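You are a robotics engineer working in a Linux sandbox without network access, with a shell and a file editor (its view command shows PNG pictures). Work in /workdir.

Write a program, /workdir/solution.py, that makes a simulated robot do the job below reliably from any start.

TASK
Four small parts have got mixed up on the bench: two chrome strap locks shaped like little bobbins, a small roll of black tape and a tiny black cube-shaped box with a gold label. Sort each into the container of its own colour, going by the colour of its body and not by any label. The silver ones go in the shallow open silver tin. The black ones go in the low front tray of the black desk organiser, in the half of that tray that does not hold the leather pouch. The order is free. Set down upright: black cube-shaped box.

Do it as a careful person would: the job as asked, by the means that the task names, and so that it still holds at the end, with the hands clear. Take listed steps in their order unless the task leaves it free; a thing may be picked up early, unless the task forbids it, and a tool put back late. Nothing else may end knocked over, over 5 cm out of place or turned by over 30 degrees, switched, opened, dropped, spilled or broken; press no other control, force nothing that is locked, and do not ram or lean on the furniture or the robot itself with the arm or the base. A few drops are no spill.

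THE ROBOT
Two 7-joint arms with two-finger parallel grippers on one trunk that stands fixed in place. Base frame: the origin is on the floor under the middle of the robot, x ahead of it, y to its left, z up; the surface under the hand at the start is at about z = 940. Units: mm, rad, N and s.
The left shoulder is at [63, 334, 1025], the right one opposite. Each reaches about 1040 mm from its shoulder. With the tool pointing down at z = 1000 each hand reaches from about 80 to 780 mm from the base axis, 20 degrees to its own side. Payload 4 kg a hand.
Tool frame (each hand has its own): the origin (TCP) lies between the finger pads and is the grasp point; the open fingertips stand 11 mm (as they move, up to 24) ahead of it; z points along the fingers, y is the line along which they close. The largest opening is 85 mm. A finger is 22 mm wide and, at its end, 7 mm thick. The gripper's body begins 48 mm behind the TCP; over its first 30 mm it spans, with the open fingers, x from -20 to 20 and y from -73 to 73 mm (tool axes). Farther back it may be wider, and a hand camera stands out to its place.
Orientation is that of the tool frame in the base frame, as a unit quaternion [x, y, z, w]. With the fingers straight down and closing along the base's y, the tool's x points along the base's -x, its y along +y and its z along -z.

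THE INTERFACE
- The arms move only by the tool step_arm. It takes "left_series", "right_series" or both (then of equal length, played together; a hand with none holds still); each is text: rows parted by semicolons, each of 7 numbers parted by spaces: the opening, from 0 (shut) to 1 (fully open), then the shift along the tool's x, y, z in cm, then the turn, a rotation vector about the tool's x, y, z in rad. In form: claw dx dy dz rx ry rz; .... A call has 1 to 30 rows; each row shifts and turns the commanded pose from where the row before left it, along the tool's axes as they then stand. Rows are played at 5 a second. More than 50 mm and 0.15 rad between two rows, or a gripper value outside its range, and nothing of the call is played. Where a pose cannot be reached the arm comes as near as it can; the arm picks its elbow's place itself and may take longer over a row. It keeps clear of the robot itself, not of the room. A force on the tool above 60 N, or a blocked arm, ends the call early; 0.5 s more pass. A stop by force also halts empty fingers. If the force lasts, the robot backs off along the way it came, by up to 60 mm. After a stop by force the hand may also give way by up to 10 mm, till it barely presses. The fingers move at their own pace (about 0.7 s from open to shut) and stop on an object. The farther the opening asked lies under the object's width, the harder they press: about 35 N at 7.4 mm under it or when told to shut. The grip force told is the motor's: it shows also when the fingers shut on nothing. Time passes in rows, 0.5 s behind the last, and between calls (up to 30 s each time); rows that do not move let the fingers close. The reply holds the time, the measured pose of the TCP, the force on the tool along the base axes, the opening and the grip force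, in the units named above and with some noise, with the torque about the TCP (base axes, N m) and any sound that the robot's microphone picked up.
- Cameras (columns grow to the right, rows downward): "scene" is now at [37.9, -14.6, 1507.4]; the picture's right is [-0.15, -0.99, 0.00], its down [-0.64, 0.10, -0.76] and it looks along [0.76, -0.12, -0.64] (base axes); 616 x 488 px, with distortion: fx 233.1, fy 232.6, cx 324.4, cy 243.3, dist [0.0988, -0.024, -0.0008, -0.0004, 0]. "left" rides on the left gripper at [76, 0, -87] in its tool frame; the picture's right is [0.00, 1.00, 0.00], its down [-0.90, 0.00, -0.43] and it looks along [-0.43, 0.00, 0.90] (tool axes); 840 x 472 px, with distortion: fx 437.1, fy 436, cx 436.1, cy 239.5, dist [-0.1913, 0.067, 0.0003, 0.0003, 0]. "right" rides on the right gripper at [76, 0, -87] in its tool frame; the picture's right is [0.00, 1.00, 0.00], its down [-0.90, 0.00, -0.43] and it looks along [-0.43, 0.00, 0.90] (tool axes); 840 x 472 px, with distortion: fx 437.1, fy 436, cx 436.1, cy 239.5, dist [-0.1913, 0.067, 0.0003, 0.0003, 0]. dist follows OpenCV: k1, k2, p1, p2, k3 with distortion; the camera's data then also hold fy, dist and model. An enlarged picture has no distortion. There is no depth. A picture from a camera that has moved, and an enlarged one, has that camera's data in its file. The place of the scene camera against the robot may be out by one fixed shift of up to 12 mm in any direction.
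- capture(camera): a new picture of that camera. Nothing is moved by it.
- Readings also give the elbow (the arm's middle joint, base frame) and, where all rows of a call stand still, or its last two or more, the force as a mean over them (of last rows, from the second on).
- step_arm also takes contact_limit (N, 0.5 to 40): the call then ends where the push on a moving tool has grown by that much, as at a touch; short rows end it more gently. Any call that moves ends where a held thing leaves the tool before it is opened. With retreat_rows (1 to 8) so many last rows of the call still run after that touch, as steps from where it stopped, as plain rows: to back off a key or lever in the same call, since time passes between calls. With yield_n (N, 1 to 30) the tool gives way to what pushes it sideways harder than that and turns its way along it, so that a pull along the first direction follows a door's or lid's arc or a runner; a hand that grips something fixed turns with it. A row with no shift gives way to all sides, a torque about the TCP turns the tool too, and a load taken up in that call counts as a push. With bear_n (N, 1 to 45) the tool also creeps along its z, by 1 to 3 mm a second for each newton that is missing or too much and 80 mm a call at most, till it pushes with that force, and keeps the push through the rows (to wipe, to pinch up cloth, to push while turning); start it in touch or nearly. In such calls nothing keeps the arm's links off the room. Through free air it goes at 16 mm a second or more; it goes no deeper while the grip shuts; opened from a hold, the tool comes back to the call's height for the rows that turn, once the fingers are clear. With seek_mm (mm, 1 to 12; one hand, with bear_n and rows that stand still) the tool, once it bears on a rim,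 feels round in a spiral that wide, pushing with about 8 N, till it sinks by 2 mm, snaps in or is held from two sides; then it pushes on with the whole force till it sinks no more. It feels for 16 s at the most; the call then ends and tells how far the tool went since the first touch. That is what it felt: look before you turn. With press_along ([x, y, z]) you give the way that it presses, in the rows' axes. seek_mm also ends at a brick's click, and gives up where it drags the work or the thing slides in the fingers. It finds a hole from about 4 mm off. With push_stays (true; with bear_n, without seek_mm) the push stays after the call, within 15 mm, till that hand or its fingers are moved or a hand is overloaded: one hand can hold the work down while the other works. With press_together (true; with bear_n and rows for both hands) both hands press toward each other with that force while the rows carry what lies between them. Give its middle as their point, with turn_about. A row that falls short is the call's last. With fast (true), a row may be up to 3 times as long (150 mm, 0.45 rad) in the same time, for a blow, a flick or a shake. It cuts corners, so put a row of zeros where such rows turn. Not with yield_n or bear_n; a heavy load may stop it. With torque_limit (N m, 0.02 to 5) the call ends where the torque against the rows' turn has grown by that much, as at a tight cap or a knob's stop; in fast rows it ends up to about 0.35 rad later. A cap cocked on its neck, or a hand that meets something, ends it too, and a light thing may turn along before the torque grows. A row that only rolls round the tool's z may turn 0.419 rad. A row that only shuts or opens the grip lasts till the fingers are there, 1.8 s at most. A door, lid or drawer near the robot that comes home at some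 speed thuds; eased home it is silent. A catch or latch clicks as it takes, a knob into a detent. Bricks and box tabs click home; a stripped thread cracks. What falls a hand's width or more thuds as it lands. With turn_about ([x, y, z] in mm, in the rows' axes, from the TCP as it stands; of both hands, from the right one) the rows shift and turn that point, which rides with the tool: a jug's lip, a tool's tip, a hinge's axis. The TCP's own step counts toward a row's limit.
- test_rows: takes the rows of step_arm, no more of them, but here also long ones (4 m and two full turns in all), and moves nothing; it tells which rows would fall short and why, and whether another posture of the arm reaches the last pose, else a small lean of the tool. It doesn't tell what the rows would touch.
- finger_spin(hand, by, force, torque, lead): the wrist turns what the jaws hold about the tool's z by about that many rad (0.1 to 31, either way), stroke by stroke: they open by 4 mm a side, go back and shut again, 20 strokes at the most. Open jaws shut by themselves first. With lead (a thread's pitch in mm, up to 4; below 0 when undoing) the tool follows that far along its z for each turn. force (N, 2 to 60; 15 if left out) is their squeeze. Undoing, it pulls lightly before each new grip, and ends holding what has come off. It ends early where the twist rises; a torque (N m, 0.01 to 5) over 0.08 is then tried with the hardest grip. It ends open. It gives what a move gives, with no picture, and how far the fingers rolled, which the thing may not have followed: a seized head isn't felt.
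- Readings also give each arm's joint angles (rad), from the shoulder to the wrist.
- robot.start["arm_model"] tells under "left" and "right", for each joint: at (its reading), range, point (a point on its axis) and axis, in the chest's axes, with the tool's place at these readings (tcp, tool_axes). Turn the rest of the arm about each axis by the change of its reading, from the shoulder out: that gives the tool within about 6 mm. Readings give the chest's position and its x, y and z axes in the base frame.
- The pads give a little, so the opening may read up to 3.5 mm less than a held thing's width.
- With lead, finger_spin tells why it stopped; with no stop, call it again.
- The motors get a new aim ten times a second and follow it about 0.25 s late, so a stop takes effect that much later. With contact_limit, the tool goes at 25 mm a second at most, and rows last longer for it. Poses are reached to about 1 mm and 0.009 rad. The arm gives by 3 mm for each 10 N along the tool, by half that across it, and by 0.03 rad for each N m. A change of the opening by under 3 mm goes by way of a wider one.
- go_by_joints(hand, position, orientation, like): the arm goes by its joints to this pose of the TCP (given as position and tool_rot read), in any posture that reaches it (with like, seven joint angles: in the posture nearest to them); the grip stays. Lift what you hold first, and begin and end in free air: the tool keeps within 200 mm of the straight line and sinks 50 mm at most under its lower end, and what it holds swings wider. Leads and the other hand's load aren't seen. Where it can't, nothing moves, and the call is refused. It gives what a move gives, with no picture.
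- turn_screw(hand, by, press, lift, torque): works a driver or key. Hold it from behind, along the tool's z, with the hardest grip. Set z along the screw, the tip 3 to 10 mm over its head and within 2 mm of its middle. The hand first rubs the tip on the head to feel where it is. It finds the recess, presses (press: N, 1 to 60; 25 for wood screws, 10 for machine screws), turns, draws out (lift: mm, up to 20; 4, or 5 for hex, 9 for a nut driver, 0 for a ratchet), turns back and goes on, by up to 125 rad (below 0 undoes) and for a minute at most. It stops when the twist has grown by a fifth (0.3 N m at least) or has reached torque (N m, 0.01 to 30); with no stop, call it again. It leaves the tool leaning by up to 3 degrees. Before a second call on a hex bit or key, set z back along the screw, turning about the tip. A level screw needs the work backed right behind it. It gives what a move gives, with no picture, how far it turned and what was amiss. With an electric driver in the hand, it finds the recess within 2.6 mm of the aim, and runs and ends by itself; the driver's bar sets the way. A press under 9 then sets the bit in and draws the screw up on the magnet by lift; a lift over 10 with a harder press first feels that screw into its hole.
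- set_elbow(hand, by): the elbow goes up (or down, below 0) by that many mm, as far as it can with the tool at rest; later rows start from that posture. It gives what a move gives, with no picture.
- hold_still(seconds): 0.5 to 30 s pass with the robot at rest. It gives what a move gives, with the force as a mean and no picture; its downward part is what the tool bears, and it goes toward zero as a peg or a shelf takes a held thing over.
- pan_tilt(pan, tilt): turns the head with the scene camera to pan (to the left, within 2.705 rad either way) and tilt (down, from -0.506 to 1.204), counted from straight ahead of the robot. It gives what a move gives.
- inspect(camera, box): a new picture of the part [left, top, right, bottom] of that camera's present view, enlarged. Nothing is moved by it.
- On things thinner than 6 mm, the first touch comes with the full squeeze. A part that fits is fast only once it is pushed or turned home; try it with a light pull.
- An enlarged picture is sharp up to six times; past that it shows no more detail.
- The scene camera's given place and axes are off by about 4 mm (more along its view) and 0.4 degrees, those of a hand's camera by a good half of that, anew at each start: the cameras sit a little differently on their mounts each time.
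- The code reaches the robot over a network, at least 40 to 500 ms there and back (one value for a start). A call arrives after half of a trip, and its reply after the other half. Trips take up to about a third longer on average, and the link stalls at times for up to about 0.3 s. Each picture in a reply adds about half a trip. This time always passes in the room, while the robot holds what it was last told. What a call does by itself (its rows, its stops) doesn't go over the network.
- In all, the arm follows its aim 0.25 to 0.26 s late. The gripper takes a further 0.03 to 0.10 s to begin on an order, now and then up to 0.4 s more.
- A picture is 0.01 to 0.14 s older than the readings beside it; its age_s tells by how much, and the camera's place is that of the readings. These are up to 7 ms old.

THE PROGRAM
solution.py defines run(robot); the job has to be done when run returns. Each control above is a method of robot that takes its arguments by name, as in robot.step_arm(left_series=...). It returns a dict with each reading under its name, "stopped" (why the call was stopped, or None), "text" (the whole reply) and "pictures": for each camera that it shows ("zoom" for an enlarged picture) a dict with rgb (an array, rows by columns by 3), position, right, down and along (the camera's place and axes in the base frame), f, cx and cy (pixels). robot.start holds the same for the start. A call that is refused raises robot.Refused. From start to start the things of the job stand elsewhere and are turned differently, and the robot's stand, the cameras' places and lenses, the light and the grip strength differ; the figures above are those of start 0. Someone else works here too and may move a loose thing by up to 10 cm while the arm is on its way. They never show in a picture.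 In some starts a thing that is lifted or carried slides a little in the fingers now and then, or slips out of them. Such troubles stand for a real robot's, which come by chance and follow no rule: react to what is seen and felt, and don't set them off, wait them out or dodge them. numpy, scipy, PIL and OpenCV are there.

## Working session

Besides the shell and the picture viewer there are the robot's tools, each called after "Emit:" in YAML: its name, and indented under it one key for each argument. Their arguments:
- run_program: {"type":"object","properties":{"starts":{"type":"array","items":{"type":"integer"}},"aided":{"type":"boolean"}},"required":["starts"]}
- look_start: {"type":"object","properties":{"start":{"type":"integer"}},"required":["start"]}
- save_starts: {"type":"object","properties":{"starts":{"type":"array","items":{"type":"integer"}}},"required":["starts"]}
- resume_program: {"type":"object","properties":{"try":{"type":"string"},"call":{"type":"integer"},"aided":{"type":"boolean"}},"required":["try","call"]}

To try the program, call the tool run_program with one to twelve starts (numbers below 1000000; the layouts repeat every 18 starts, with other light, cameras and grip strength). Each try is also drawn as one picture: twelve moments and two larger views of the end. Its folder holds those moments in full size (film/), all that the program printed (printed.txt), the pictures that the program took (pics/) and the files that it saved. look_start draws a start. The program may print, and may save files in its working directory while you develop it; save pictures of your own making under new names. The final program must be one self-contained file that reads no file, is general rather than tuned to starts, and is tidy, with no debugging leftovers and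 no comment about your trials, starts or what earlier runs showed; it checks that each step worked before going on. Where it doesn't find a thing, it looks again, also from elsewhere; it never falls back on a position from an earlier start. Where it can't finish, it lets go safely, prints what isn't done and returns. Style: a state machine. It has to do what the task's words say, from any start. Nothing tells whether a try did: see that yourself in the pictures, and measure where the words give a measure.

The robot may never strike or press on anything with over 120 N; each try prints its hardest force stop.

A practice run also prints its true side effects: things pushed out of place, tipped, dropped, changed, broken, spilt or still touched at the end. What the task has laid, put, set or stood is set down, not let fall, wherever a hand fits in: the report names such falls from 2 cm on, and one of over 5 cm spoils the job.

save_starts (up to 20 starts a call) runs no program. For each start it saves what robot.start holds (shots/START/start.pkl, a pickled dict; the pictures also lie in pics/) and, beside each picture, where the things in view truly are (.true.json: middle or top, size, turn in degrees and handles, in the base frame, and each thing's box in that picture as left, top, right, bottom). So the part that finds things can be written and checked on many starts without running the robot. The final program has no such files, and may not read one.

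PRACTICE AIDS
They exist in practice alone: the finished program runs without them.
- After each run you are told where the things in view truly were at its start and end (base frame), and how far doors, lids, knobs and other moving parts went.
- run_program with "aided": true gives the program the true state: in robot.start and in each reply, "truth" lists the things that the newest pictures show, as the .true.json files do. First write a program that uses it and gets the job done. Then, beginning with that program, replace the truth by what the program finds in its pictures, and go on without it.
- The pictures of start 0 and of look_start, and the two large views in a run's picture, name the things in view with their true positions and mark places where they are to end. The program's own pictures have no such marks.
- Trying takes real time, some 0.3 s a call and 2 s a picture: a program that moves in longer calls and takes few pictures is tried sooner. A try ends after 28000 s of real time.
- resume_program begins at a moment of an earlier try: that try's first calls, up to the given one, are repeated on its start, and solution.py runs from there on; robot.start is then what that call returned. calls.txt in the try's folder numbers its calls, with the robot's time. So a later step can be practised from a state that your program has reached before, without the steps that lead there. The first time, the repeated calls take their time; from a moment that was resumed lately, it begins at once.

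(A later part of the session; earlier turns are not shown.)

```bash
cd /workdir; cat src/e_job.py; cat dev/stress.py dev/trace.py dev/mk.sh dev/brief.sh
```

```text
# ---------------------------------------------------------------- the job

class State(Enum):
    CHOOSE = auto()
    FIND_TRAY = auto()
    SURVEY = auto()
    APPROACH = auto()
    GRASP = auto()
    CARRY = auto()
    CHECK_TIN = auto()
    SET_DOWN = auto()
    VERIFY = auto()
    SEARCH = auto()
    RECOVER = auto()
    FINISH = auto()


class Job:
    """The state machine. Each state is the method of that name, and returns the next state."""

    MOST_TRIES, MOST_SETBACKS = 8, 20
    LEFT_REST = pose_at(480, 330, 1220, 15, 15)
    RIGHT_READY, RIGHT_REST = pose_at(420, -300, 1150, -15, 0), pose_at(250, -680, 1170, -85, 0)
    TRAY_AREA = np.array([750, 300, BENCH]), 260
    TRAY_LOOKOUTS = (LEFT_REST, pose_at(480, 230, 1200, 10, 25), pose_at(500, 420, 1200, 30, 25))
    BENCH_AREA = np.array([520, -180, BENCH]), 400
    BENCH_LOOKOUTS = ((pose_at(270, -230, 1170, 0, -8), pose_at(420, -200, 1200, 0, 0),
                       pose_at(560, -150, 1180, 0, 5), pose_at(640, -170, 1150, 0, 17)),
                      (pose_at(530, -40, 1170, -30, 12), pose_at(400, -60, 1160, -70, 0),
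                       pose_at(260, -80, 1160, -70, 0), pose_at(330, -360, 1160, -45, 0),
                       pose_at(520, -340, 1180, -15, 8)))

    def __init__(self, robot):
        self.robot = robot
        self.left = Arm(robot, 'left', self.LEFT_REST, self.LEFT_REST)
        self.right = Arm(robot, 'right', self.RIGHT_READY, self.RIGHT_REST)
        self.arm = self.left
        self.scene = Scene(self.left, self.right)
        self.tray_lookouts, self.bench_lookouts = list(self.TRAY_LOOKOUTS), list(self.BENCH_LOOKOUTS)
        self.survey_views = []
        self.part = self.transfer = None
        self.loaded = False
        self.looks = []

    def run(self):
        state, setbacks = State.CHOOSE, 0
        while state is not State.FINISH:
            try:
                state = getattr(self, state.name.lower())()
            except (Setback, self.robot.Refused) as setback:
                print(f'Setback in {state.name}: {setback}')
                setbacks += 1
                state = State.RECOVER if setbacks < self.MOST_SETBACKS else State.FINISH
        self.finish()

    # States

    def choose(self):
        """Look for what is still unknown; then plan a transfer for the next part."""
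        scene = self.scene
        self.part, self.transfer, self.looks = None, None, []
        if not scene.tray and self.tray_lookouts:
            return State.FIND_TRAY
        if not scene.complete and self.bench_lookouts:
            return State.SURVEY
        for part in scene.parts:
            container = scene.tin if part.goal == TIN else scene.tray
            if container and part.find and not part.done and part.tries < self.MOST_TRIES:
                part.tries += 1
                self.part, self.transfer = part, scene.plan(part)
                if self.transfer:
                    return State.APPROACH
        return State.FINISH

    def find_tray(self):
        """Find the organiser from afar, then measure it and see which half holds the pouch."""
        self.arm = self.left
        self.left.swing(self.tray_lookouts.pop(0))
        finds = search(self.look(), FRONT_TRAY, *self.TRAY_AREA)
        if finds and finds[0].good:
            self.left.move(Pose(finds[0].place([-36, -30, 160]), finds[0].yaw, rad(15)))
            view = self.look()
            tray = refine(view, finds[0])
            above = [tray.place(block(np.arange(15, 56, 2), side * np.arange(60, 140, 2), [65])) for side in (-1, 1)]
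            right, left = (np.percentile(view.read(view.tone, view.project(points)[None]), 97) for points in above)
            if tray.good and abs(left - right) > 0.6:
                self.scene.tray, self.scene.free_side = tray, np.sign(right - left)
        self.left.park()
        return State.CHOOSE

    def survey(self):
        """Photograph the bench from a row of places, and find the tin and the parts."""
        first, *rest = self.bench_lookouts.pop(0)
        self.engage(self.right).swing(first)
        self.survey_views.append(self.look())
        for pose in rest:
            self.right.move(pose)
            self.survey_views.append(self.look())
        self.scene.take_stock(self.survey_views, *self.BENCH_AREA)
        return State.CHOOSE

    def approach(self):
        """Come down to the part in steps, and set the aim right by a look at each."""
        arm, part = self.engage(self.transfer.arm), self.part
        arm.travel(self.transfer.grasp.backed(HOVER), part.find.shape.grip.opening)
        for step in range(4):
            find = fit_near(self.look(), part.find.shape, part.find.at)
            if find.score < 0.75 * find.shape.least:
                print(f'The {part.kind} is not where it was seen.')
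                self.scene.failed_grasps.append((arm, self.transfer.grasp))
                self.transfer = None
                self.plan_search(part.find.at)
                return State.SEARCH
            shift = apart(find.at, part.find.at)
            part.find, self.transfer = find, self.transfer.aimed_at(find)
            if step and shift < 5:
                return State.GRASP
            arm.move(self.transfer.grasp.backed(NEAR), step=20)
        raise Setback(f'the place of the {part.kind} stays unsure')

    def grasp(self):
        """Close the fingers on the part, check its width and lift it."""
        arm, transfer = self.arm, self.transfer
        least, most = transfer.source.shape.grip.widths
        if arm.move(transfer.grasp.backed(NEAR), transfer.grasp, step=5, touch=6):
            if np.linalg.norm(arm.pose.at - transfer.grasp.at) > 8:
                raise Setback('the fingers met something')
            arm.move(arm.pose.backed(3))
        arm.grip(least - 7)
        if not (arm.holds and least <= arm.width <= most):
            arm.grip(transfer.source.shape.grip.opening)
            raise Setback(f'the fingers missed the {self.part.kind}')
        self.transfer, self.loaded, arm.trail = transfer.gripped_at(arm.pose.at), True, []
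        arm.move(transfer.lifted, step=15)
        self.check_hold()
        return State.CARRY

    def carry(self):
        route = self.scene.route(self.transfer, self.arm.pose, self.scene.room(self.part))
        if not route:
            raise Setback('there is no way within reach')
        self.arm.move(*route, step=30)
        self.check_hold()
        return State.CHECK_TIN if self.transfer.goal == TIN else State.SET_DOWN

    def check_tin(self):
        """See on the way down that the tin is still there, and follow it if it has been moved."""
        for pose in (self.transfer.gate, None):
            if refine(self.look(), self.scene.tin).score < 0.4 and self.relocate_tin():
                self.transfer = self.scene.replan(self.part, self.transfer)
                return State.CARRY
            if pose:
                self.arm.move(pose, step=15)
        return State.SET_DOWN

    def set_down(self):
        """Lower the part till it rests, a little to the side if it meets a rim, and let go."""
        arm, transfer = self.arm, self.transfer
        for nudge in ((0, 0, 0), (4, 0, 0), (-4, 0, 0), (0, 6, 0), (0, -6, 0)):
            shift = turned(transfer.release.yaw) @ nudge
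            gate = transfer.gate.moved(shift)
            if self.lower(gate, transfer.release.moved(shift)):
                self.part.find = transfer.target
                self.let_go(gate)
                return State.VERIFY
            arm.move(gate._replace(at=np.r_[arm.pose.at[:2], gate.at[2]]), step=15)
        raise Setback(f'the {self.part.kind} finds no place to rest')

    def verify(self):
        """See that the part is in its container. On the bench, the next approach looks at it."""
        arm, part, transfer = self.arm, self.part, self.transfer
        if transfer.goal is None:
            return State.CHOOSE
        arm.opening = arm.FULL_OPENING
        arm.move(arm.drawn_back(transfer.gate, transfer.gate.at[2] + 45), step=20)
        if self.delivered(self.look()):
            return State.CHOOSE
        print(f'The {part.kind} does not show in the {part.goal}.')
        self.transfer = None
        self.plan_search(part.find.at)
        return State.SEARCH

    def search(self):
        """Take the next of the looks for a lost part."""
        if not self.looks:
            self.part.tries = self.MOST_TRIES
            return State.CHOOSE
        return State.CHOOSE if self.looks.pop(0)() else State.SEARCH

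    def recover(self):
        """Put back what the hand holds, get the hand clear, and look for the part that it was after."""
        arm, transfer = self.arm, self.transfer
        arm.grip(arm.opening)
        if transfer:
            way = [pose.at for pose in reversed(arm.trail)] if self.loaded else []
            if self.loaded and not arm.holds:
                self.plan_search(*way, self.part.find.at)
            else:
                self.scene.failed_grasps.append((transfer.arm, transfer.grasp))
                self.plan_search(self.part.find.at, *way)
            self.put_back()
            self.transfer = None
        arm.move(arm.drawn_back(arm.pose), step=30)
        arm.grip(arm.FULL_OPENING)
        arm.swing(arm.ready)
        return State.SEARCH if self.looks else State.CHOOSE

    def finish(self):
        """Let go safely, take the hands clear and tell what is not done."""
        for step in (self.put_back, self.arm.park):
            try:
                step()
            except (Setback, self.robot.Refused) as setback:
                print(f'Setback in {State.FINISH.name}: {setback}')
        for part in self.scene.parts:
            if not part.done:
                print(f'Not done: the {part.kind} was not seen in the {part.goal}.')
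        if all(part.done for part in self.scene.parts):
            print('All four parts are in their containers.')

    # Steps that the states share

    def engage(self, arm):
        """Work with this arm, with the other one out of its way."""
        self.arm = self.right if arm is self.left else self.left
        self.arm.park()
        self.arm = arm
        return arm

    def look(self):
        view = self.arm.look()
        self.scene.map.add(view)
        return view

    def views_of(self, point):
        """Views of a point of the bench from one side after another."""
        arm = next((arm for arm in (self.arm, self.right, self.left) if arm.vantages(point)), self.arm)
        for pose in arm.vantages(point):
            self.engage(arm).travel(pose)
            yield self.look()

    def plan_search(self, *places):
        """Line up the looks for a lost part: round these places, in its container, then all over."""
        leads = []
        for back, place in product((0, -90), places):
            lead = np.array([place[0] + back, place[1], BENCH])
            if all(apart(lead, other) > 80 for other in leads):
                leads.append(lead)
        self.looks = [partial(self.look_round, lead) for lead in leads] + [self.look_in_container]
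        self.looks += [partial(self.look_from, pose) for row in self.BENCH_LOOKOUTS for pose in row]

    def look_round(self, point):
        return any(self.recognise(view, point, 140) for view in islice(self.views_of(point), 1))

    def look_in_container(self):
        return any(map(self.delivered, self.views_of(self.scene.container_middle(self.part))))

    def look_from(self, pose):
        self.engage(self.right).travel(pose)
        return self.recognise(self.look(), *self.BENCH_AREA)

    def recognise(self, view, centre, half):
        """Whether a view shows the lost part; close looks from several sides settle it and its stance."""
        part, shapes = self.part, ON_BENCH[self.part.kind]
        finds = [find for shape in shapes for find in search(view, shape, centre, half)]
        for candidate in self.scene.likely(part, finds)[:2]:
            views = list(self.views_of(candidate.at))
            fits = [confirmed(views, fit_near(each, shape, candidate.at)) for each in views for shape in shapes]
            for find in self.scene.likely(part, fits)[:1]:
                part.find = find
                return True
        return False

    def delivered(self, view):
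        if self.part.goal == TIN:
            tin = fit_near(view, OPEN_TIN, self.scene.tin.at)
            if not tin.good:
                tin = next((find for find in search(view, OPEN_TIN, self.scene.tin.at, 140) if find.good), None)
            if not tin:
                return False
            self.scene.move_tin(tin)
        return self.scene.tick_off(self.part, view)

    def relocate_tin(self):
        """Find the tin from higher up, and tell whether it has been moved."""
        arm, old = self.arm, self.scene.tin
        above = arm.drawn_back(arm.pose)
        for offset in ((0, 0, 0), (-90, 0, 0), (-40, -70, 0), (-40, 70, 0)):
            if arm.reaches(above.moved(offset), swivel=True):
                arm.move(above.moved(offset), step=30)
                self.check_hold()
                for tin in search(self.look(), OPEN_TIN, old.at, 140)[:1]:
                    if tin.good:
                        self.scene.move_tin(tin)
                        return apart(tin.at, old.at) > 6 or abs(wrap(tin.yaw - old.yaw, np.pi)) > 0.15
        raise Setback('the tin is not to be seen')

    def check_hold(self):
        if not self.arm.holds:
            raise Setback(f'the {self.part.kind} has slipped out')

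    def lower(self, gate, rest):
        """Lower the held part from `gate`, and tell whether it came to rest where it should."""
        touched = (self.arm.move(gate, rest.raised(14), step=5, touch=4)
                   or self.arm.move(rest.raised(-12), step=2, touch=3))
        self.check_hold()
        return touched and self.arm.pose.at[2] < rest.at[2] + 13

    def let_go(self, above):
        self.arm.grip(self.arm.width + 9)
        if self.arm.holds:
            raise Setback('the fingers have not let go')
        self.loaded = False
        self.arm.move(above, step=15)

    def put_back(self):
        """Take a held part back the way it came and set it down; failing that, set it down on the spot."""
        arm = self.arm
        if self.loaded and arm.holds:
            grasp = self.transfer.grasp
            way = [pose for pose in reversed(arm.trail) if pose.at[2] > grasp.at[2] + NEAR]
            try:
                arm.move(*way, grasp.backed(NEAR), step=30)
                self.lower(grasp.backed(NEAR), grasp)
            except Setback:
                if arm.holds:
                    arm.move(arm.pose.raised(grasp.at[2] - 10 - arm.pose.at[2]), step=3, touch=3)
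            self.let_go(arm.pose.backed(NEAR))
        self.loaded = False


def run(robot):
    Job(robot).run()


# ======== development stress harness (not part of the final program)
DROP = {0: .5, 1: .5, 2: 1., 3: 1.}
FAKE_TIN = .5
_carry0, _survey0, _run0 = Job.carry, Job.survey, run
_S = {}
def _carry(s):
    k = s.scene.parts.index(s.part)
    if k in _S['drops'] and s.transfer.goal:
        _S['drops'].remove(k)
        arm = s.arm
        route = s.scene.route(s.transfer, arm.pose, s.scene.room(s.part))
        path = through([arm.pose, *route], 30)
        i = int(_S['rng'].integers(0, max(1, len(path) - 1)))
        part = path[:i + 5][:30]
        key = f'{arm.side}_series'
        rows = [r.split() for r in arm._series(part)[key].split(';')]
        for r in rows[i:i + 2]: r[0] = f'{(arm.width + 7) / 85:.4f}'
        rows += [[rows[-1][0]] + ['0'] * 6] * (len(rows) < 29) * 2
        reply = s.robot.step_arm(**{key: '; '.join(' '.join(r) for r in rows)})
        arm._read(reply, part[-1].yaw); arm._aim_here(); arm.trail += part
        _log('FORCED DROP', s.part.kind, 'at', _p(path[i]))
        raise Setback('forced drop')
    if k < 2 and _S['tin']:
        _S['tin'] = False
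        a, d = _S['rng'].uniform(0, 6.28), _S['rng'].uniform(30, 100)
        shift = np.array([np.cos(a), np.sin(a), 0]) * d
        _log('FAKE TIN SHIFT', shift.round())
        s.scene.move_tin(s.scene.tin._replace(at=s.scene.tin.at + shift, yaw=s.scene.tin.yaw + _S['rng'].uniform(-.4, .4)))
        s.transfer = s.scene.replan(s.part, s.transfer)
    return _carry0(s)
Job.carry = _carry
def run(robot):
    rng = _S['rng'] = np.random.default_rng(int(abs(robot.start['right_position'][0]) * 10))
    _S['drops'] = [k for k, p in DROP.items() if rng.random() < p]
    _S['tin'] = rng.random() < FAKE_TIN
    _run0(robot)


# ======== development trace (not part of the final program)
import builtins as _b, time as _t
_LOG = open('log.txt', 'w')
def _log(*a): _b.print(*a, file=_LOG, flush=True)
def print(*a): _log('>>', *a); _b.print(*a)
def _p(p): return f'{np.round(p.at).astype(int)} y{np.degrees(p.yaw):.0f} l{np.degrees(p.lean):.0f}'
def _f(f): return f and f'{f.shape.kind}{"(lying)" * f.shape.lying} {f.score:.2f} {np.round(f.at, 1)} {np.degrees(f.yaw):.0f}'
_n = [0]
_read0 = Arm._read
def _read(s, reply, y):
    _read0(s, reply, y); s.reply = reply
Arm._read = _read
def _wrap_arm(name):
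    f = getattr(Arm, name)
    def g(s, *a, **k):
        try:
            r = f(s, *a, **k); return r
        finally:
            R = s.reply
            goal = _p(a[-1]) if a and isinstance(a[-1], Pose) else a
            _log(f"    {name} {s.side} t={R['time']} goal {goal} at {_p(s.pose)} w {s.width} g {R[s.side + '_gripper_force']} F {R[s.side + '_contact_force']} q {np.round(R[s.side + '_joint angles'], 2)} {(R.get('stopped') or '')[:90]}")
    setattr(Arm, name, g)
for _name in ('move', 'swing', 'grip'): _wrap_arm(_name)
_look0 = Arm.look
_POSES = []
def _look(s):
    import json
    _n[0] += 1; _POSES.append([list(s.pose.at), s.pose.yaw, s.pose.lean, s.width, bool(s.holds)]); json.dump(_POSES, open('poses.json', 'w'))
    _log(f'    look #{_n[0]}'); return _look0(s)
Arm.look = _look
def _wrap_state(name):
    f = getattr(Job, name)
    def g(s):
        _log(name.upper()); t0 = _t.process_time()
        r = f(s)
        sc = s.scene
        if name == 'verify' or name == 'search' and r is State.CHOOSE: _log('  ->', _f(s.part.find), s.part.done, 'tin', _f(sc.tin))
        if name == 'survey': _log('  tin', _f(sc.tin), '|', ' | '.join(f'{_f(p.find)} {p.done}' for p in sc.parts), f'cpu {_t.process_time() - t0:.0f}')
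        if name == 'find_tray': _log('  tray', _f(sc.tray), sc.free_side)
        if name in ('choose', 'approach', 'check_tin') and s.transfer: T = s.transfer; _log('  ', T.arm.side, T.goal, _f(T.source), 'grasp', _p(T.grasp), 'release', _p(T.release))
        return r
    setattr(Job, name, g)
for _s in State: _wrap_state(_s.name.lower())
#!/bin/bash
cd /workdir; cat src/*.py "$@" > solution.py; python3 -c "import ast;ast.parse(open('solution.py').read())" && wc -l solution.py
#!/bin/bash
# brief.sh run : short story of a run
grep -v "^    \(move\|swing\|grip\|look\)" /workdir/runs/$1/log.txt | grep -v "^\(CHOOSE\|APPROACH\|GRASP\|CARRY\|CHECK_TIN\|SET_DOWN\|VERIFY\|FIND_TRAY\|SURVEY\|RECOVER\)$" | sed -e 's/ tin tin .*//' -e 's/  */ /g' | cut -c1-${2:-130} | awk '{k=$1" "$2" "$3" "$4; if(k==p && $1!="->"){n++} else {if(n)print "   (x" n+1 ")"; n=0; print}; p=k}'
```

```bash
cd /workdir; ls runs | tail -30; dev/brief.sh 020_start6 170; ls runs/020_start6
```

```text
010_start3
010_start4
010_start5
010_start6
010_start7
010_start8
011_start3
012_start3
013_start3
014_start3
015_start3
016_start3
017_start3
018_start8
019_start10
019_start11
019_start13
019_start14
019_start15
019_start16
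019_start17
019_start3
019_start8
019_start9
020_start1
020_start12
020_start14
020_start2
020_start5
020_start6
 tray organiser 0.52 [778.2 344.4 940. ] -1 -1.0
 
 right tin strap lock 0.59 [ 461.2 -186. 940. ] 0 grasp [ 454 -186 976] y0 l16 release [699 -72 980] y0 l16
   (x2)
FORCED DROP strap lock at [ 641 -62 1034] y0 l16
>> Setback in CARRY: forced drop
SEARCH
   (x11)
 -> strap lock(lying) 0.47 [575.6 -1.6 940. ] -110 False
 left tin strap lock(lying) 0.47 [575.6 -1.6 940. ] -110 grasp [581 13 968] y250 l40 release [705 -54 972] y270 l40
   (x2)
>> Setback in GRASP: the fingers met something
SEARCH
 -> strap lock(lying) 0.43 [5.755e+02 2.000e-01 9.400e+02] -106 False
 left tin strap lock(lying) 0.43 [5.755e+02 2.000e-01 9.400e+02] -106 grasp [580 15 968] y254 l40 release [705 -54 972] y270 l40
   (x2)
>> Setback in GRASP: the fingers met something
SEARCH
 -> strap lock(lying) 0.43 [ 5.754e+02 -1.000e-01 9.400e+02] -106 False
 left tin strap lock(lying) 0.43 [ 5.754e+02 -1.000e-01 9.400e+02] -106 grasp [580 15 968] y254 l40 release [705 -54 972] y270 l40
   (x2)
>> Setback in GRASP: the fingers met something
SEARCH
 -> strap lock(lying) 0.43 [ 5.755e+02 -2.000e-01 9.400e+02] -106 False
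 left tin strap lock(lying) 0.43 [ 5.755e+02 -2.000e-01 9.400e+02] -106 grasp [580 15 968] y254 l40 release [705 -54 972] y270 l40
   (x2)
FAKE TIN SHIFT [-61. -56. 0.]
>> Setback in CARRY: there is no way within reach
SEARCH
 -> strap lock(lying) 0.45 [ 5.772e+02 -8.000e-01 9.400e+02] -108 False
 right tin strap lock(lying) 0.45 [ 5.772e+02 -8.000e-01 9.400e+02] -108 grasp [577 -1 967] y-108 l0 release [ 643 -124 971] y-150 l0
>> The strap lock is not where it was seen.
SEARCH
 -> strap lock(lying) 0.51 [576.8 -3.6 940. ] -113 False
 right tin strap lock(lying) 0.51 [576.8 -3.6 940. ] -113 grasp [577 -4 967] y-113 l0 release [ 643 -124 971] y-150 l0
   (x2)
>> Setback in GRASP: the fingers missed the strap lock
SEARCH
 -> strap lock(lying) 0.53 [576.9 -5.3 940. ] -108 False
 right tin strap lock(lying) 0.53 [576.9 -5.3 940. ] -108 grasp [577 -5 967] y-108 l0 release [ 643 -124 971] y-150 l0
>> Setback in APPROACH: the place of the strap lock stays unsure
SEARCH
 -> strap lock(lying) 0.54 [576.6 -4.5 940. ] -113 False
 right tin strap lock 0.60 [380. -61.5 940. ] 0 grasp [380 -62 974] y-150 l0 release [ 643 -124 978] y-150 l0
   (x2)
FORCED DROP strap lock at [ 434 -53 1032] y-150 l0
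>> Setback in CARRY: forced drop
SEARCH
   (x2)
 -> strap lock 0.48 [393.4 -24.9 940. ] 0 False
 right tin strap lock 0.48 [393.4 -24.9 940. ] 0 grasp [393 -25 974] y-105 l0 release [ 643 -124 978] y-150 l0
>> The strap lock is not where it was seen.
SEARCH
   (x5)
 -> strap lock 0.48 [393.7 -25. 940. ] 0 False
 right tin strap lock 0.48 [393.7 -25. 940. ] 0 grasp [387 -23 976] y-15 l16 release [699 -69 980] y0 l16
>> The strap lock is not where it was seen.
SEARCH
   (x5)
 -> strap lock 0.49 [393.6 -24.8 940. ] 0 False
 right tin strap lock 0.49 [393.6 -24.8 940. ] 0 grasp [389 -20 976] y-45 l16 release [698 -69 980] y0 l16
>> The strap lock is not where it was seen.
SEARCH
   (x5)
 -> strap lock 0.48 [393.7 -24.7 940. ] 0 False
 right tin strap lock 0.48 [393.7 -24.7 940. ] 0 grasp [385 -30 976] y30 l24 release [695 -73 980] y15 l24
>> The strap lock is not where it was seen.
SEARCH
   (x5)
 -> strap lock 0.48 [393.7 -24.7 940. ] 0 False
 right tin strap lock 0.48 [393.7 -24.7 940. ] 0 grasp [400 -23 976] y-165 l16 release [699 -70 980] y0 l16
>> The strap lock is not where it was seen.
SEARCH
   (x5)
 -> strap lock 0.49 [393.5 -24.8 940. ] 0 False
 right tin strap lock 0.49 [393.5 -24.8 940. ] 0 grasp [403 -27 976] y-195 l24 release [695 -72 980] y15 l24
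   (x3)
 -> strap lock 0.56 [726.9 -64.7 944. ] 0 True
 left organiser roll of tape 0.80 [ 335.6 -147.4 940. ] 0 grasp [ 332 -147 968] y0 l17 release [809 297 976] y-1 l17
   (x2)
FORCED DROP roll of tape at [ 566 -58 1028] y-0 l17
>> Setback in CARRY: forced drop
SEARCH
 -> roll of tape 0.79 [551. -63. 940.] 0 False
 left organiser roll of tape 0.79 [551. -63. 940.] 0 grasp [548 -62 968] y-15 l17 release [809 297 976] y-1 l17
   (x2)
 -> roll of tape 0.69 [812.9 296.5 948. ] 0 True
 left organiser box 0.80 [ 518.2 -223. 940. ] -1 grasp [ 512 -223 973] y-1 l22 release [810 241 981] y-1 l22
 left organiser box 0.81 [ 520.2 -219.4 940. ] -1 grasp [ 514 -219 973] y-1 l22 release [810 241 981] y-1 l22
FORCED DROP box at [ 744 215 1037] y-1 l22
>> Setback in CARRY: forced drop
SEARCH
   (x21)
 -> box 0.81 [ 520.2 -219.4 940. ] -1 False
FINISH
>> Not done: the strap lock was not seen in the tin.
calls.txt
film
film.png
log.txt
pics
poses.json
printed.txt
solution.py
```

View /workdir/runs/020_start6/film.png

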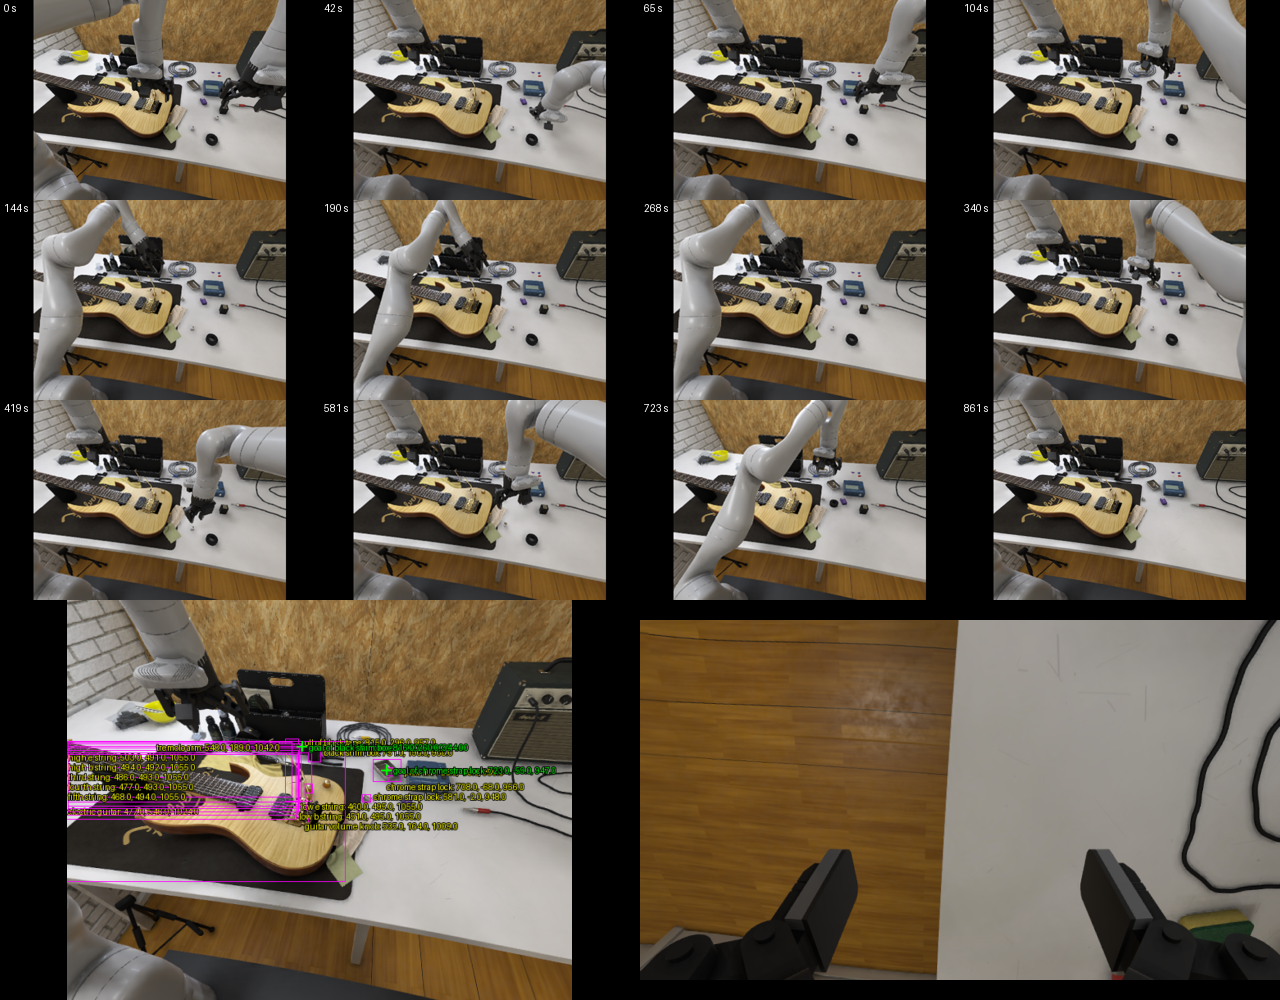

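```bash
cd /workdir; grep -n "left" runs/020_start6/log.txt | cut -c1-200 | head -90; ls shots/6 shots/6/pics
```

```text
3:    swing left t=2.2 goal [ 480  330 1220] y15 l15 at [ 481  331 1220] y15 l15 w 85.1 g 0.0 F [0.0, 0.0, -0.7] q [0.09 0.09 0.04 1.24 0.07 1.57 2.84] 
5:    move left t=5.8 goal [ 743  310 1100] y-1 l15 at [ 741  309 1102] y-1 l15 w 85.1 g 0.0 F [-0.4, 0.9, 0.5] q [-0.03  0.79 -0.25  0.54  0.21  1.56  3.06] 
7:    move left t=8.3 goal [ 480  330 1220] y15 l15 at [ 479  329 1219] y15 l15 w 85.1 g 0.0 F [-0.1, 0.1, 0.1] q [-0.27  0.1  -0.39  1.23  0.14  1.56  2.79] 
80:   left tin strap lock(lying) 0.47 [575.6  -1.6 940. ] -110 grasp [581  13 968] y250 l40 release [705 -54 972] y270 l40
84:    move left t=122.7 goal [ 479  329 1219] y15 l15 at [ 479  329 1220] y15 l15 w 44.6 g 0.1 F [0.1, -0.5, -0.2] q [-0.27  0.1  -0.39  1.24  0.14  1.56  2.79] 
85:    swing left t=135.8 goal [ 627  137 1125] y250 l40 at [ 627  136 1125] y250 l40 w 44.6 g 0.0 F [-0.2, 1.1, -0.1] q [-0.05  0.92 -0.32  0.4  -0.46  1.95 -1.53] 
86:    move left t=137.1 goal [ 598   58 1025] y250 l40 at [ 597   62 1023] y249 l40 w 44.6 g 0.1 F [0.9, 0.8, 1.1] q [-0.01  0.84 -0.37  0.93 -0.42  1.5  -1.42] 
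88:    move left t=138.5 goal [592  38 991] y255 l40 at [593  40 992] y255 l39 w 44.6 g 0.0 F [1.1, -1.1, 5.3] q [ 0.01  0.8  -0.36  1.1  -0.45  1.3  -1.44] 
90:   left tin strap lock(lying) 0.30 [581.7   2.2 940. ] -113 grasp [588  17 968] y247 l40 release [705 -54 972] y270 l40
92:    move left t=139.8 goal [588  17 968] y247 l40 at [592  39 991] y255 l39 w 44.6 g 0.0 F [0.0, -0.3, 0.7] q [ 0.01  0.8  -0.35  1.09 -0.44  1.31 -1.44] stopped in row 2 (left hand): the force on 
95:    grip left t=140.6 goal (44,) at [592  39 991] y255 l39 w 44.6 g 0.0 F [0.3, -1.0, 0.0] q [ 0.01  0.8  -0.35  1.09 -0.44  1.31 -1.44] 
96:    move left t=142.7 goal [ 622  148 1132] y255 l39 at [ 621  150 1132] y255 l39 w 44.6 g 0.0 F [0.5, -0.2, 1.1] q [-0.1   0.83 -0.33  0.57 -0.45  1.84 -1.55] 
97:    grip left t=143.8 goal (85.0,) at [ 621  150 1132] y255 l39 w 84.9 g 0.1 F [-0.2, 0.3, 0.4] q [-0.1   0.83 -0.33  0.56 -0.45  1.85 -1.55] 
98:    swing left t=157.2 goal [ 480  330 1220] y15 l15 at [ 480  330 1220] y15 l15 w 84.9 g 0.1 F [0.1, -0.4, 0.0] q [-0.02  0.1  -0.09  1.23  0.09  1.57  2.82] 
100:    move left t=159.9 goal [ 553   11 1110] y-18 l10 at [ 551   13 1111] y-18 l10 w 84.9 g 0.1 F [0.0, 0.6, -1.0] q [ 0.48  0.56 -0.25  0.92  0.2   1.51  2.77] 
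102:    move left t=162.8 goal [ 547    9 1110] y-18 l10 at [ 545   10 1111] y-18 l10 w 84.9 g 0.0 F [-1.2, 0.3, -0.1] q [ 0.49  0.55 -0.26  0.93  0.2   1.5   2.77] 
104:    move left t=165.3 goal [ 548  -11 1110] y22 l10 at [ 546  -12 1110] y22 l10 w 84.9 g 0.1 F [0.3, 0.5, -0.3] q [ 0.67  0.66 -0.05  0.72  0.19  1.67  2.08] 
108:   left tin strap lock(lying) 0.43 [5.755e+02 2.000e-01 9.400e+02] -106 grasp [580  15 968] y254 l40 release [705 -54 972] y270 l40
110:    move left t=167.7 goal [ 543  -13 1130] y22 l10 at [ 542  -14 1130] y22 l10 w 44.7 g 0.0 F [-0.1, 0.5, -0.2] q [ 0.68  0.67 -0.05  0.65  0.19  1.74  2.08] 
111:    swing left t=178.9 goal [ 618  148 1133] y254 l40 at [ 618  148 1133] y254 l40 w 44.7 g 0.0 F [0.1, 0.1, -0.5] q [-0.14  0.84 -0.44  0.58 -0.38  1.83 -1.56] 
112:    move left t=181.0 goal [ 593   62 1025] y254 l40 at [ 594   64 1026] y254 l40 w 44.7 g 0.0 F [-0.7, 0.3, 0.4] q [-0.06  0.79 -0.44  1.03 -0.39  1.4  -1.48] 
114:    move left t=182.6 goal [598  36 991] y245 l40 at [598  37 993] y245 l40 w 44.7 g 0.1 F [-0.3, -1.0, 0.2] q [ 0.02  0.92 -0.44  0.88 -0.34  1.49 -1.4 ] 
116:   left tin strap lock(lying) 0.34 [582.8   2.1 940. ] -112 grasp [589  17 968] y248 l40 release [705 -54 972] y270 l40
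118:    move left t=185.0 goal [589  17 968] y248 l40 at [592  24 977] y248 l40 w 44.7 g 0.0 F [-0.5, 0.2, 1.2] q [ 0.    0.9  -0.47  1.   -0.34  1.36 -1.43] stopped in row 8 (left hand): the force on
121:    grip left t=185.8 goal (44,) at [592  24 977] y248 l40 w 44.7 g 0.1 F [1.3, -1.0, 2.0] q [ 0.    0.9  -0.47  1.   -0.34  1.36 -1.43] 
122:    move left t=187.9 goal [ 634  132 1115] y248 l40 at [ 635  132 1116] y248 l40 w 44.7 g 0.1 F [0.8, -0.3, -0.7] q [-0.04  0.99 -0.44  0.31 -0.35  1.98 -1.55] 
123:    grip left t=189.8 goal (85.0,) at [ 634  131 1116] y248 l40 w 84.8 g 0.1 F [-0.1, -0.2, 0.3] q [-0.04  0.98 -0.44  0.32 -0.35  1.97 -1.55] 
124:    swing left t=203.2 goal [ 480  330 1220] y15 l15 at [ 480  330 1220] y15 l15 w 84.8 g 0.1 F [-0.6, 0.2, -0.2] q [ 0.02  0.09 -0.04  1.23  0.09  1.57  2.83] 
126:    move left t=205.9 goal [ 554   11 1110] y-18 l10 at [ 554   11 1110] y-18 l10 w 84.8 g 0.0 F [-0.3, 0.1, 0.1] q [ 0.49  0.58 -0.25  0.89  0.2   1.52  2.78] 
128:    move left t=208.7 goal [ 548   10 1110] y-18 l10 at [ 547   10 1111] y-18 l10 w 84.8 g 0.0 F [0.2, -0.5, 1.5] q [ 0.49  0.56 -0.25  0.92  0.2   1.52  2.76] 
130:    move left t=211.1 goal [ 548  -11 1110] y22 l10 at [ 547  -11 1110] y22 l10 w 84.8 g 0.3 F [-1.0, 1.3, 1.1] q [ 0.67  0.66 -0.06  0.73  0.2   1.67  2.07] 
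134:   left tin strap lock(lying) 0.43 [ 5.754e+02 -1.000e-01  9.400e+02] -106 grasp [580  15 968] y254 l40 release [705 -54 972] y270 l40
136:    move left t=213.3 goal [ 544  -12 1130] y22 l10 at [ 543  -12 1128] y22 l10 w 45.0 g 0.1 F [-0.9, -0.3, -0.2] q [ 0.68  0.67 -0.06  0.66  0.2   1.73  2.08] 
137:    swing left t=224.5 goal [ 618  148 1133] y254 l40 at [ 618  148 1132] y254 l40 w 45.0 g 0.1 F [-0.6, -0.1, -0.8] q [-0.13  0.83 -0.42  0.59 -0.4   1.82 -1.55] 
138:    move left t=226.1 goal [ 593   61 1025] y254 l40 at [ 593   60 1026] y254 l40 w 45.0 g 0.1 F [0.0, -0.4, -0.4] q [-0.07  0.8  -0.45  1.02 -0.39  1.4  -1.48] 
140:    move left t=227.7 goal [590  39 991] y260 l40 at [590  38 992] y260 l40 w 45.0 g 0.1 F [0.0, 1.1, 1.1] q [-0.05  0.78 -0.44  1.18 -0.42  1.2  -1.51] 
142:   left tin strap lock(lying) 0.32 [5.845e+02 2.000e-01 9.400e+02] -94 grasp [586  16 968] y266 l40 release [705 -54 972] y270 l40
144:    move left t=229.4 goal [586  16 968] y266 l40 at [587  33 990] y266 l40 w 45.0 g 0.0 F [-0.6, 0.4, 0.9] q [-0.04  0.72 -0.43  1.29 -0.46  1.08 -1.56] stopped in row 4 (left hand): the force on
147:    grip left t=230.2 goal (44,) at [587  33 990] y266 l40 w 45.0 g 0.0 F [0.6, -0.6, 2.0] q [-0.05  0.72 -0.43  1.3  -0.46  1.08 -1.56] 
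148:    move left t=232.2 goal [ 596  148 1128] y266 l40 at [ 597  149 1126] y266 l40 w 45.0 g 0.1 F [-0.3, 0.1, 0.4] q [-0.22  0.64 -0.4   0.99 -0.47  1.54 -1.59] 
149:    grip left t=233.3 goal (85.0,) at [ 597  148 1126] y266 l40 w 84.9 g 0.1 F [0.1, -0.4, 0.2] q [-0.22  0.64 -0.4   0.99 -0.47  1.54 -1.59] 
150:    swing left t=246.8 goal [ 480  330 1220] y15 l15 at [ 480  330 1220] y15 l15 w 84.9 g 0.1 F [0.9, 0.4, 0.7] q [ 0.02  0.09 -0.04  1.24  0.08  1.56  2.83] 
152:    move left t=249.5 goal [ 556    9 1110] y-18 l10 at [ 559   10 1111] y-17 l10 w 84.9 g 0.1 F [0.5, 0.0, -0.1] q [ 0.49  0.59 -0.24  0.87  0.2   1.54  2.78] 
154:    move left t=252.4 goal [ 547    9 1110] y-18 l10 at [ 548    9 1109] y-18 l10 w 84.9 g 0.1 F [-0.4, -0.6, 0.4] q [ 0.49  0.57 -0.25  0.91  0.2   1.52  2.76] 
156:    move left t=254.8 goal [ 548  -11 1110] y22 l10 at [ 547  -11 1110] y22 l10 w 84.9 g 0.0 F [-0.6, 1.3, 0.3] q [ 0.67  0.66 -0.05  0.72  0.19  1.68  2.08] 
160:   left tin strap lock(lying) 0.43 [ 5.755e+02 -2.000e-01  9.400e+02] -106 grasp [580  15 968] y254 l40 release [705 -54 972] y270 l40
162:    move left t=256.4 goal [ 544  -13 1130] y22 l10 at [ 544  -13 1128] y22 l10 w 44.7 g 0.1 F [0.6, -0.2, -0.7] q [ 0.68  0.67 -0.05  0.64  0.19  1.74  2.08] 
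163:    swing left t=267.6 goal [ 618  148 1133] y254 l40 at [ 618  148 1133] y254 l40 w 44.7 g 0.1 F [0.2, -0.2, -0.3] q [-0.14  0.84 -0.44  0.58 -0.39  1.83 -1.56] 
164:    move left t=269.1 goal [ 593   61 1025] y254 l40 at [ 594   60 1025] y254 l40 w 44.7 g 0.0 F [0.2, 0.0, 0.3] q [-0.07  0.8  -0.46  1.03 -0.38  1.4  -1.48] 
166:    move left t=270.6 goal [598  37 991] y247 l40 at [596  36 990] y247 l40 w 44.7 g 0.0 F [0.3, 0.4, 0.0] q [-0.    0.9  -0.47  0.94 -0.34  1.44 -1.42] 
168:   left tin strap lock(lying) 0.38 [5.821e+02 9.000e-01 9.400e+02] -108 grasp [587  16 968] y252 l40 release [705 -54 972] y270 l40
170:    move left t=273.3 goal [587  16 968] y252 l40 at [587  16 968] y252 l40 w 44.7 g 0.0 F [0.2, 0.1, 0.8] q [ 0.    0.86 -0.46  1.1  -0.38  1.25 -1.45] 
171:    grip left t=274.5 goal (2,) at [587  16 968] y252 l40 w 17.9 g 40.2 F [-1.2, 0.5, 1.9] q [ 0.    0.86 -0.46  1.1  -0.38  1.26 -1.45] 
172:    move left t=276.2 goal [ 602   62 1026] y252 l40 at [ 602   63 1025] y252 l40 w 17.4 g 40.7 F [0.2, 0.0, 0.0] q [-0.06  0.83 -0.44  0.96 -0.38  1.44 -1.47] 
177:    grip left t=277.1 goal (2.0,) at [ 602   63 1025] y252 l40 w 17.4 g 40.8 F [-0.2, 0.3, -0.7] q [-0.06  0.83 -0.44  0.96 -0.38  1.45 -1.47] 
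178:    move left t=278.6 goal [593  34 991] y252 l40 at [591  34 991] y252 l40 w 17.4 g 40.2 F [0.0, 0.1, 1.2] q [-0.02  0.84 -0.44  1.06 -0.38  1.33 -1.45] 
179:    move left t=280.4 goal [587  16 982] y252 l40 at [587  16 982] y252 l40 w 17.4 g 41.0 F [-0.2, 0.0, -0.6] q [ 0.01  0.85 -0.44  1.08 -0.39  1.29 -1.46] 
180:    move left t=282.9 goal [587  16 956] y252 l40 at [588  16 969] y252 l40 w 17.4 g 40.7 F [-0.3, -0.1, 0.8] q [-0.    0.87 -0.47  1.1  -0.37  1.25 -1.46] stopped in row 10 (left hand): the force
181:    grip left t=283.9 goal (26.4,) at [588  16 969] y252 l40 w 26.6 g 0.1 F [0.3, 1.3, 0.2] q [-0.    0.87 -0.47  1.1  -0.37  1.25 -1.46] 
182:    move left t=285.1 goal [593  35 992] y252 l40 at [594  34 992] y252 l40 w 26.6 g 0.0 F [-0.3, 0.3, 0.5] q [-0.02  0.85 -0.46  1.04 -0.37  1.33 -1.47] 
183:    move left t=287.6 goal [ 630  144 1130] y252 l40 at [ 627  142 1131] y252 l40 w 26.6 g 0.1 F [0.0, 0.1, 0.3] q [-0.1   0.9  -0.44  0.45 -0.38  1.9  -1.57] 
184:    grip left t=289.7 goal (85.0,) at [ 627  143 1131] y252 l40 w 85.4 g 0.0 F [-0.7, -0.2, -0.2] q [-0.1   0.9  -0.44  0.46 -0.38  1.9  -1.57] 
185:    swing left t=303.1 goal [ 480  330 1220] y15 l15 at [ 480  330 1220] y15 l15 w 85.4 g 0.0 F [0.2, 0.1, 0.7] q [-0.01  0.09 -0.07  1.24  0.09  1.56  2.82] 
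187:    move left t=305.7 goal [ 554   10 1110] y-18 l10 at [ 551    9 1109] y-18 l10 w 85.4 g 0.0 F [-0.5, -0.3, -0.9] q [ 0.49  0.58 -0.25  0.9   0.2   1.52  2.77] 
189:    move left t=308.6 goal [ 548    9 1110] y-18 l10 at [ 546    8 1109] y-19 l10 w 85.4 g 0.0 F [-1.0, 0.0, 0.0] q [ 0.49  0.56 -0.26  0.92  0.2   1.51  2.77] 
191:    move left t=311.1 goal [ 549  -12 1110] y22 l10 at [ 547  -12 1110] y22 l10 w 85.4 g 0.2 F [0.2, 0.3, 0.2] q [ 0.66  0.67 -0.07  0.71  0.2   1.68  2.08] 
197:    move left t=314.8 goal [ 480  330 1220] y15 l15 at [ 478  332 1218] y15 l15 w 85.4 g 0.0 F [0.0, 0.1, -0.5] q [0.06 0.08 0.01 1.26 0.08 1.55 2.84] 
493:   left organiser roll of tape 0.80 [ 335.6 -147.4  940. ] 0 grasp [ 332 -147  968] y0 l17 release [809 297 976] y-1 l17
497:    move left t=704.5 goal [ 310 -147 1039] y0 l17 at [ 309 -146 1037] y-0 l17 w 76.4 g 0.1 F [-0.9, 0.1, 0.6] q [ 0.95  0.53 -0.51  1.29  0.56  1.35  1.63] 
499:    move left t=706.0 goal [ 324 -143  996] y0 l17 at [ 321 -140  994] y-0 l17 w 76.4 g 0.1 F [1.2, 0.9, -0.2] q [ 0.92  0.56 -0.5   1.39  0.59  1.24  1.6 ] 
501:   left organiser roll of tape 0.82 [ 335.6 -143.4  940. ] 0 grasp [ 332 -143  968] y0 l17 release [809 297 976] y-1 l17
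503:    move left t=708.2 goal [ 332 -143  968] y0 l17 at [ 332 -142  965] y-0 l17 w 76.4 g 0.2 F [0.3, 0.4, 0.4] q [ 0.92  0.6  -0.49  1.42  0.61  1.17  1.58] 
504:    grip left t=709.3 goal (38,) at [ 332 -142  966] y-0 l17 w 50.1 g 40.9 F [-0.1, 0.1, 0.2] q [ 0.91  0.6  -0.49  1.42  0.6   1.17  1.59] 
505:    move left t=710.9 goal [ 315 -143 1026] y0 l17 at [ 313 -143 1025] y-0 l17 w 50.1 g 40.3 F [-1.1, -0.8, -0.7] q [ 0.93  0.53 -0.52  1.32  0.56  1.32  1.63] 
509:    grip left t=715.2 goal (38.0,) at [ 660   -9 1030] y-0 l17 w 38.2 g 0.0 F [0.3, -0.4, -0.2] q [ 0.43  0.83 -0.46  0.76  0.54  1.39  2.39] 
510:    move left t=716.6 goal [ 631   -9 1126] y-0 l17 at [ 629   -6 1123] y-0 l17 w 38.2 g 0.0 F [0.8, 0.0, -0.9] q [ 0.48  0.76 -0.46  0.57  0.52  1.63  2.44] 
511:    grip left t=717.8 goal (85.0,) at [ 629   -6 1124] y-0 l17 w 85.5 g 0.0 F [-0.4, 0.2, -0.2] q [ 0.48  0.76 -0.46  0.57  0.52  1.63  2.44] 
512:    swing left t=720.4 goal [ 480  330 1220] y15 l15 at [ 480  330 1220] y15 l15 w 85.5 g 0.1 F [-0.1, 0.3, 0.5] q [0.06 0.09 0.   1.24 0.08 1.56 2.84] 
514:    move left t=723.2 goal [ 633    1 1110] y-15 l10 at [ 631    2 1112] y-15 l10 w 85.5 g 0.0 F [-0.1, -0.3, 0.3] q [ 0.51  0.84 -0.19  0.37  0.21  1.76  2.83] 
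516:    move left t=725.5 goal [ 522  -50 1110] y-24 l10 at [ 522  -48 1113] y-24 l10 w 85.5 g 0.1 F [-0.3, 0.3, -0.4] q [ 0.62  0.6  -0.21  0.85  0.18  1.54  2.78] 
518:    move left t=728.0 goal [ 520  -71 1110] y16 l10 at [ 520  -70 1108] y16 l10 w 85.5 g 0.0 F [-0.9, -0.2, 0.2] q [ 0.77  0.72 -0.06  0.63  0.2   1.71  2.08] 
522:   left organiser roll of tape 0.79 [551. -63. 940.] 0 grasp [548 -62 968] y-15 l17 release [809 297 976] y-1 l17
524:    move left t=730.8 goal [ 527  -56 1039] y-15 l17 at [ 530  -59 1038] y-15 l17 w 76.3 g 0.0 F [0.5, -0.1, 0.5] q [ 0.68  0.56 -0.16  1.18  0.25  1.17  2.53] 
526:    move left t=732.2 goal [539 -60 996] y-15 l17 at [540 -59 995] y-15 l17 w 76.3 g 0.1 F [-0.2, 1.6, 0.2] q [ 0.66  0.6  -0.16  1.24  0.27  1.06  2.52] 
528:   left organiser roll of tape 0.82 [550.6 -63.4 940. ] 0 grasp [547 -63 968] y-15 l17 release [809 297 976] y-1 l17
530:    move left t=734.4 goal [547 -63 968] y-15 l17 at [547 -64 968] y-15 l17 w 76.3 g 0.1 F [0.0, 0.2, 0.8] q [ 0.66  0.64 -0.16  1.26  0.28  1.    2.51] 
531:    grip left t=735.6 goal (38,) at [547 -63 968] y-15 l17 w 50.0 g 41.0 F [0.0, 0.2, 0.3] q [ 0.66  0.64 -0.16  1.26  0.28  1.    2.51] 
532:    move left t=737.1 goal [ 530  -58 1026] y-15 l17 at [ 529  -58 1026] y-15 l17 w 50.0 g 41.4 F [0.6, -0.2, -1.3] q [ 0.68  0.56 -0.15  1.22  0.25  1.13  2.53] 
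534:    move left t=741.1 goal [ 749  298 1032] y-1 l17 at [ 751  296 1031] y-1 l17 w 50.0 g 41.0 F [0.8, -0.1, -0.5] q [-0.01  0.76 -0.17  0.84  0.14  1.25  3.04] 
536:    move left t=746.1 goal [810 297 990] y-1 l17 at [810 296 988] y-1 l17 w 50.0 g 41.0 F [-0.8, -0.6, -0.9] q [-0.02  0.98 -0.28  0.53  0.26  1.35  3.03] 
shots/6:
pics
start.pkl

shots/6/pics:
000_left.json
000_left.png
000_left.true.json
000_right.json
000_right.png
000_right.true.json
000_scene.json
000_scene.png
000_scene.true.json
```

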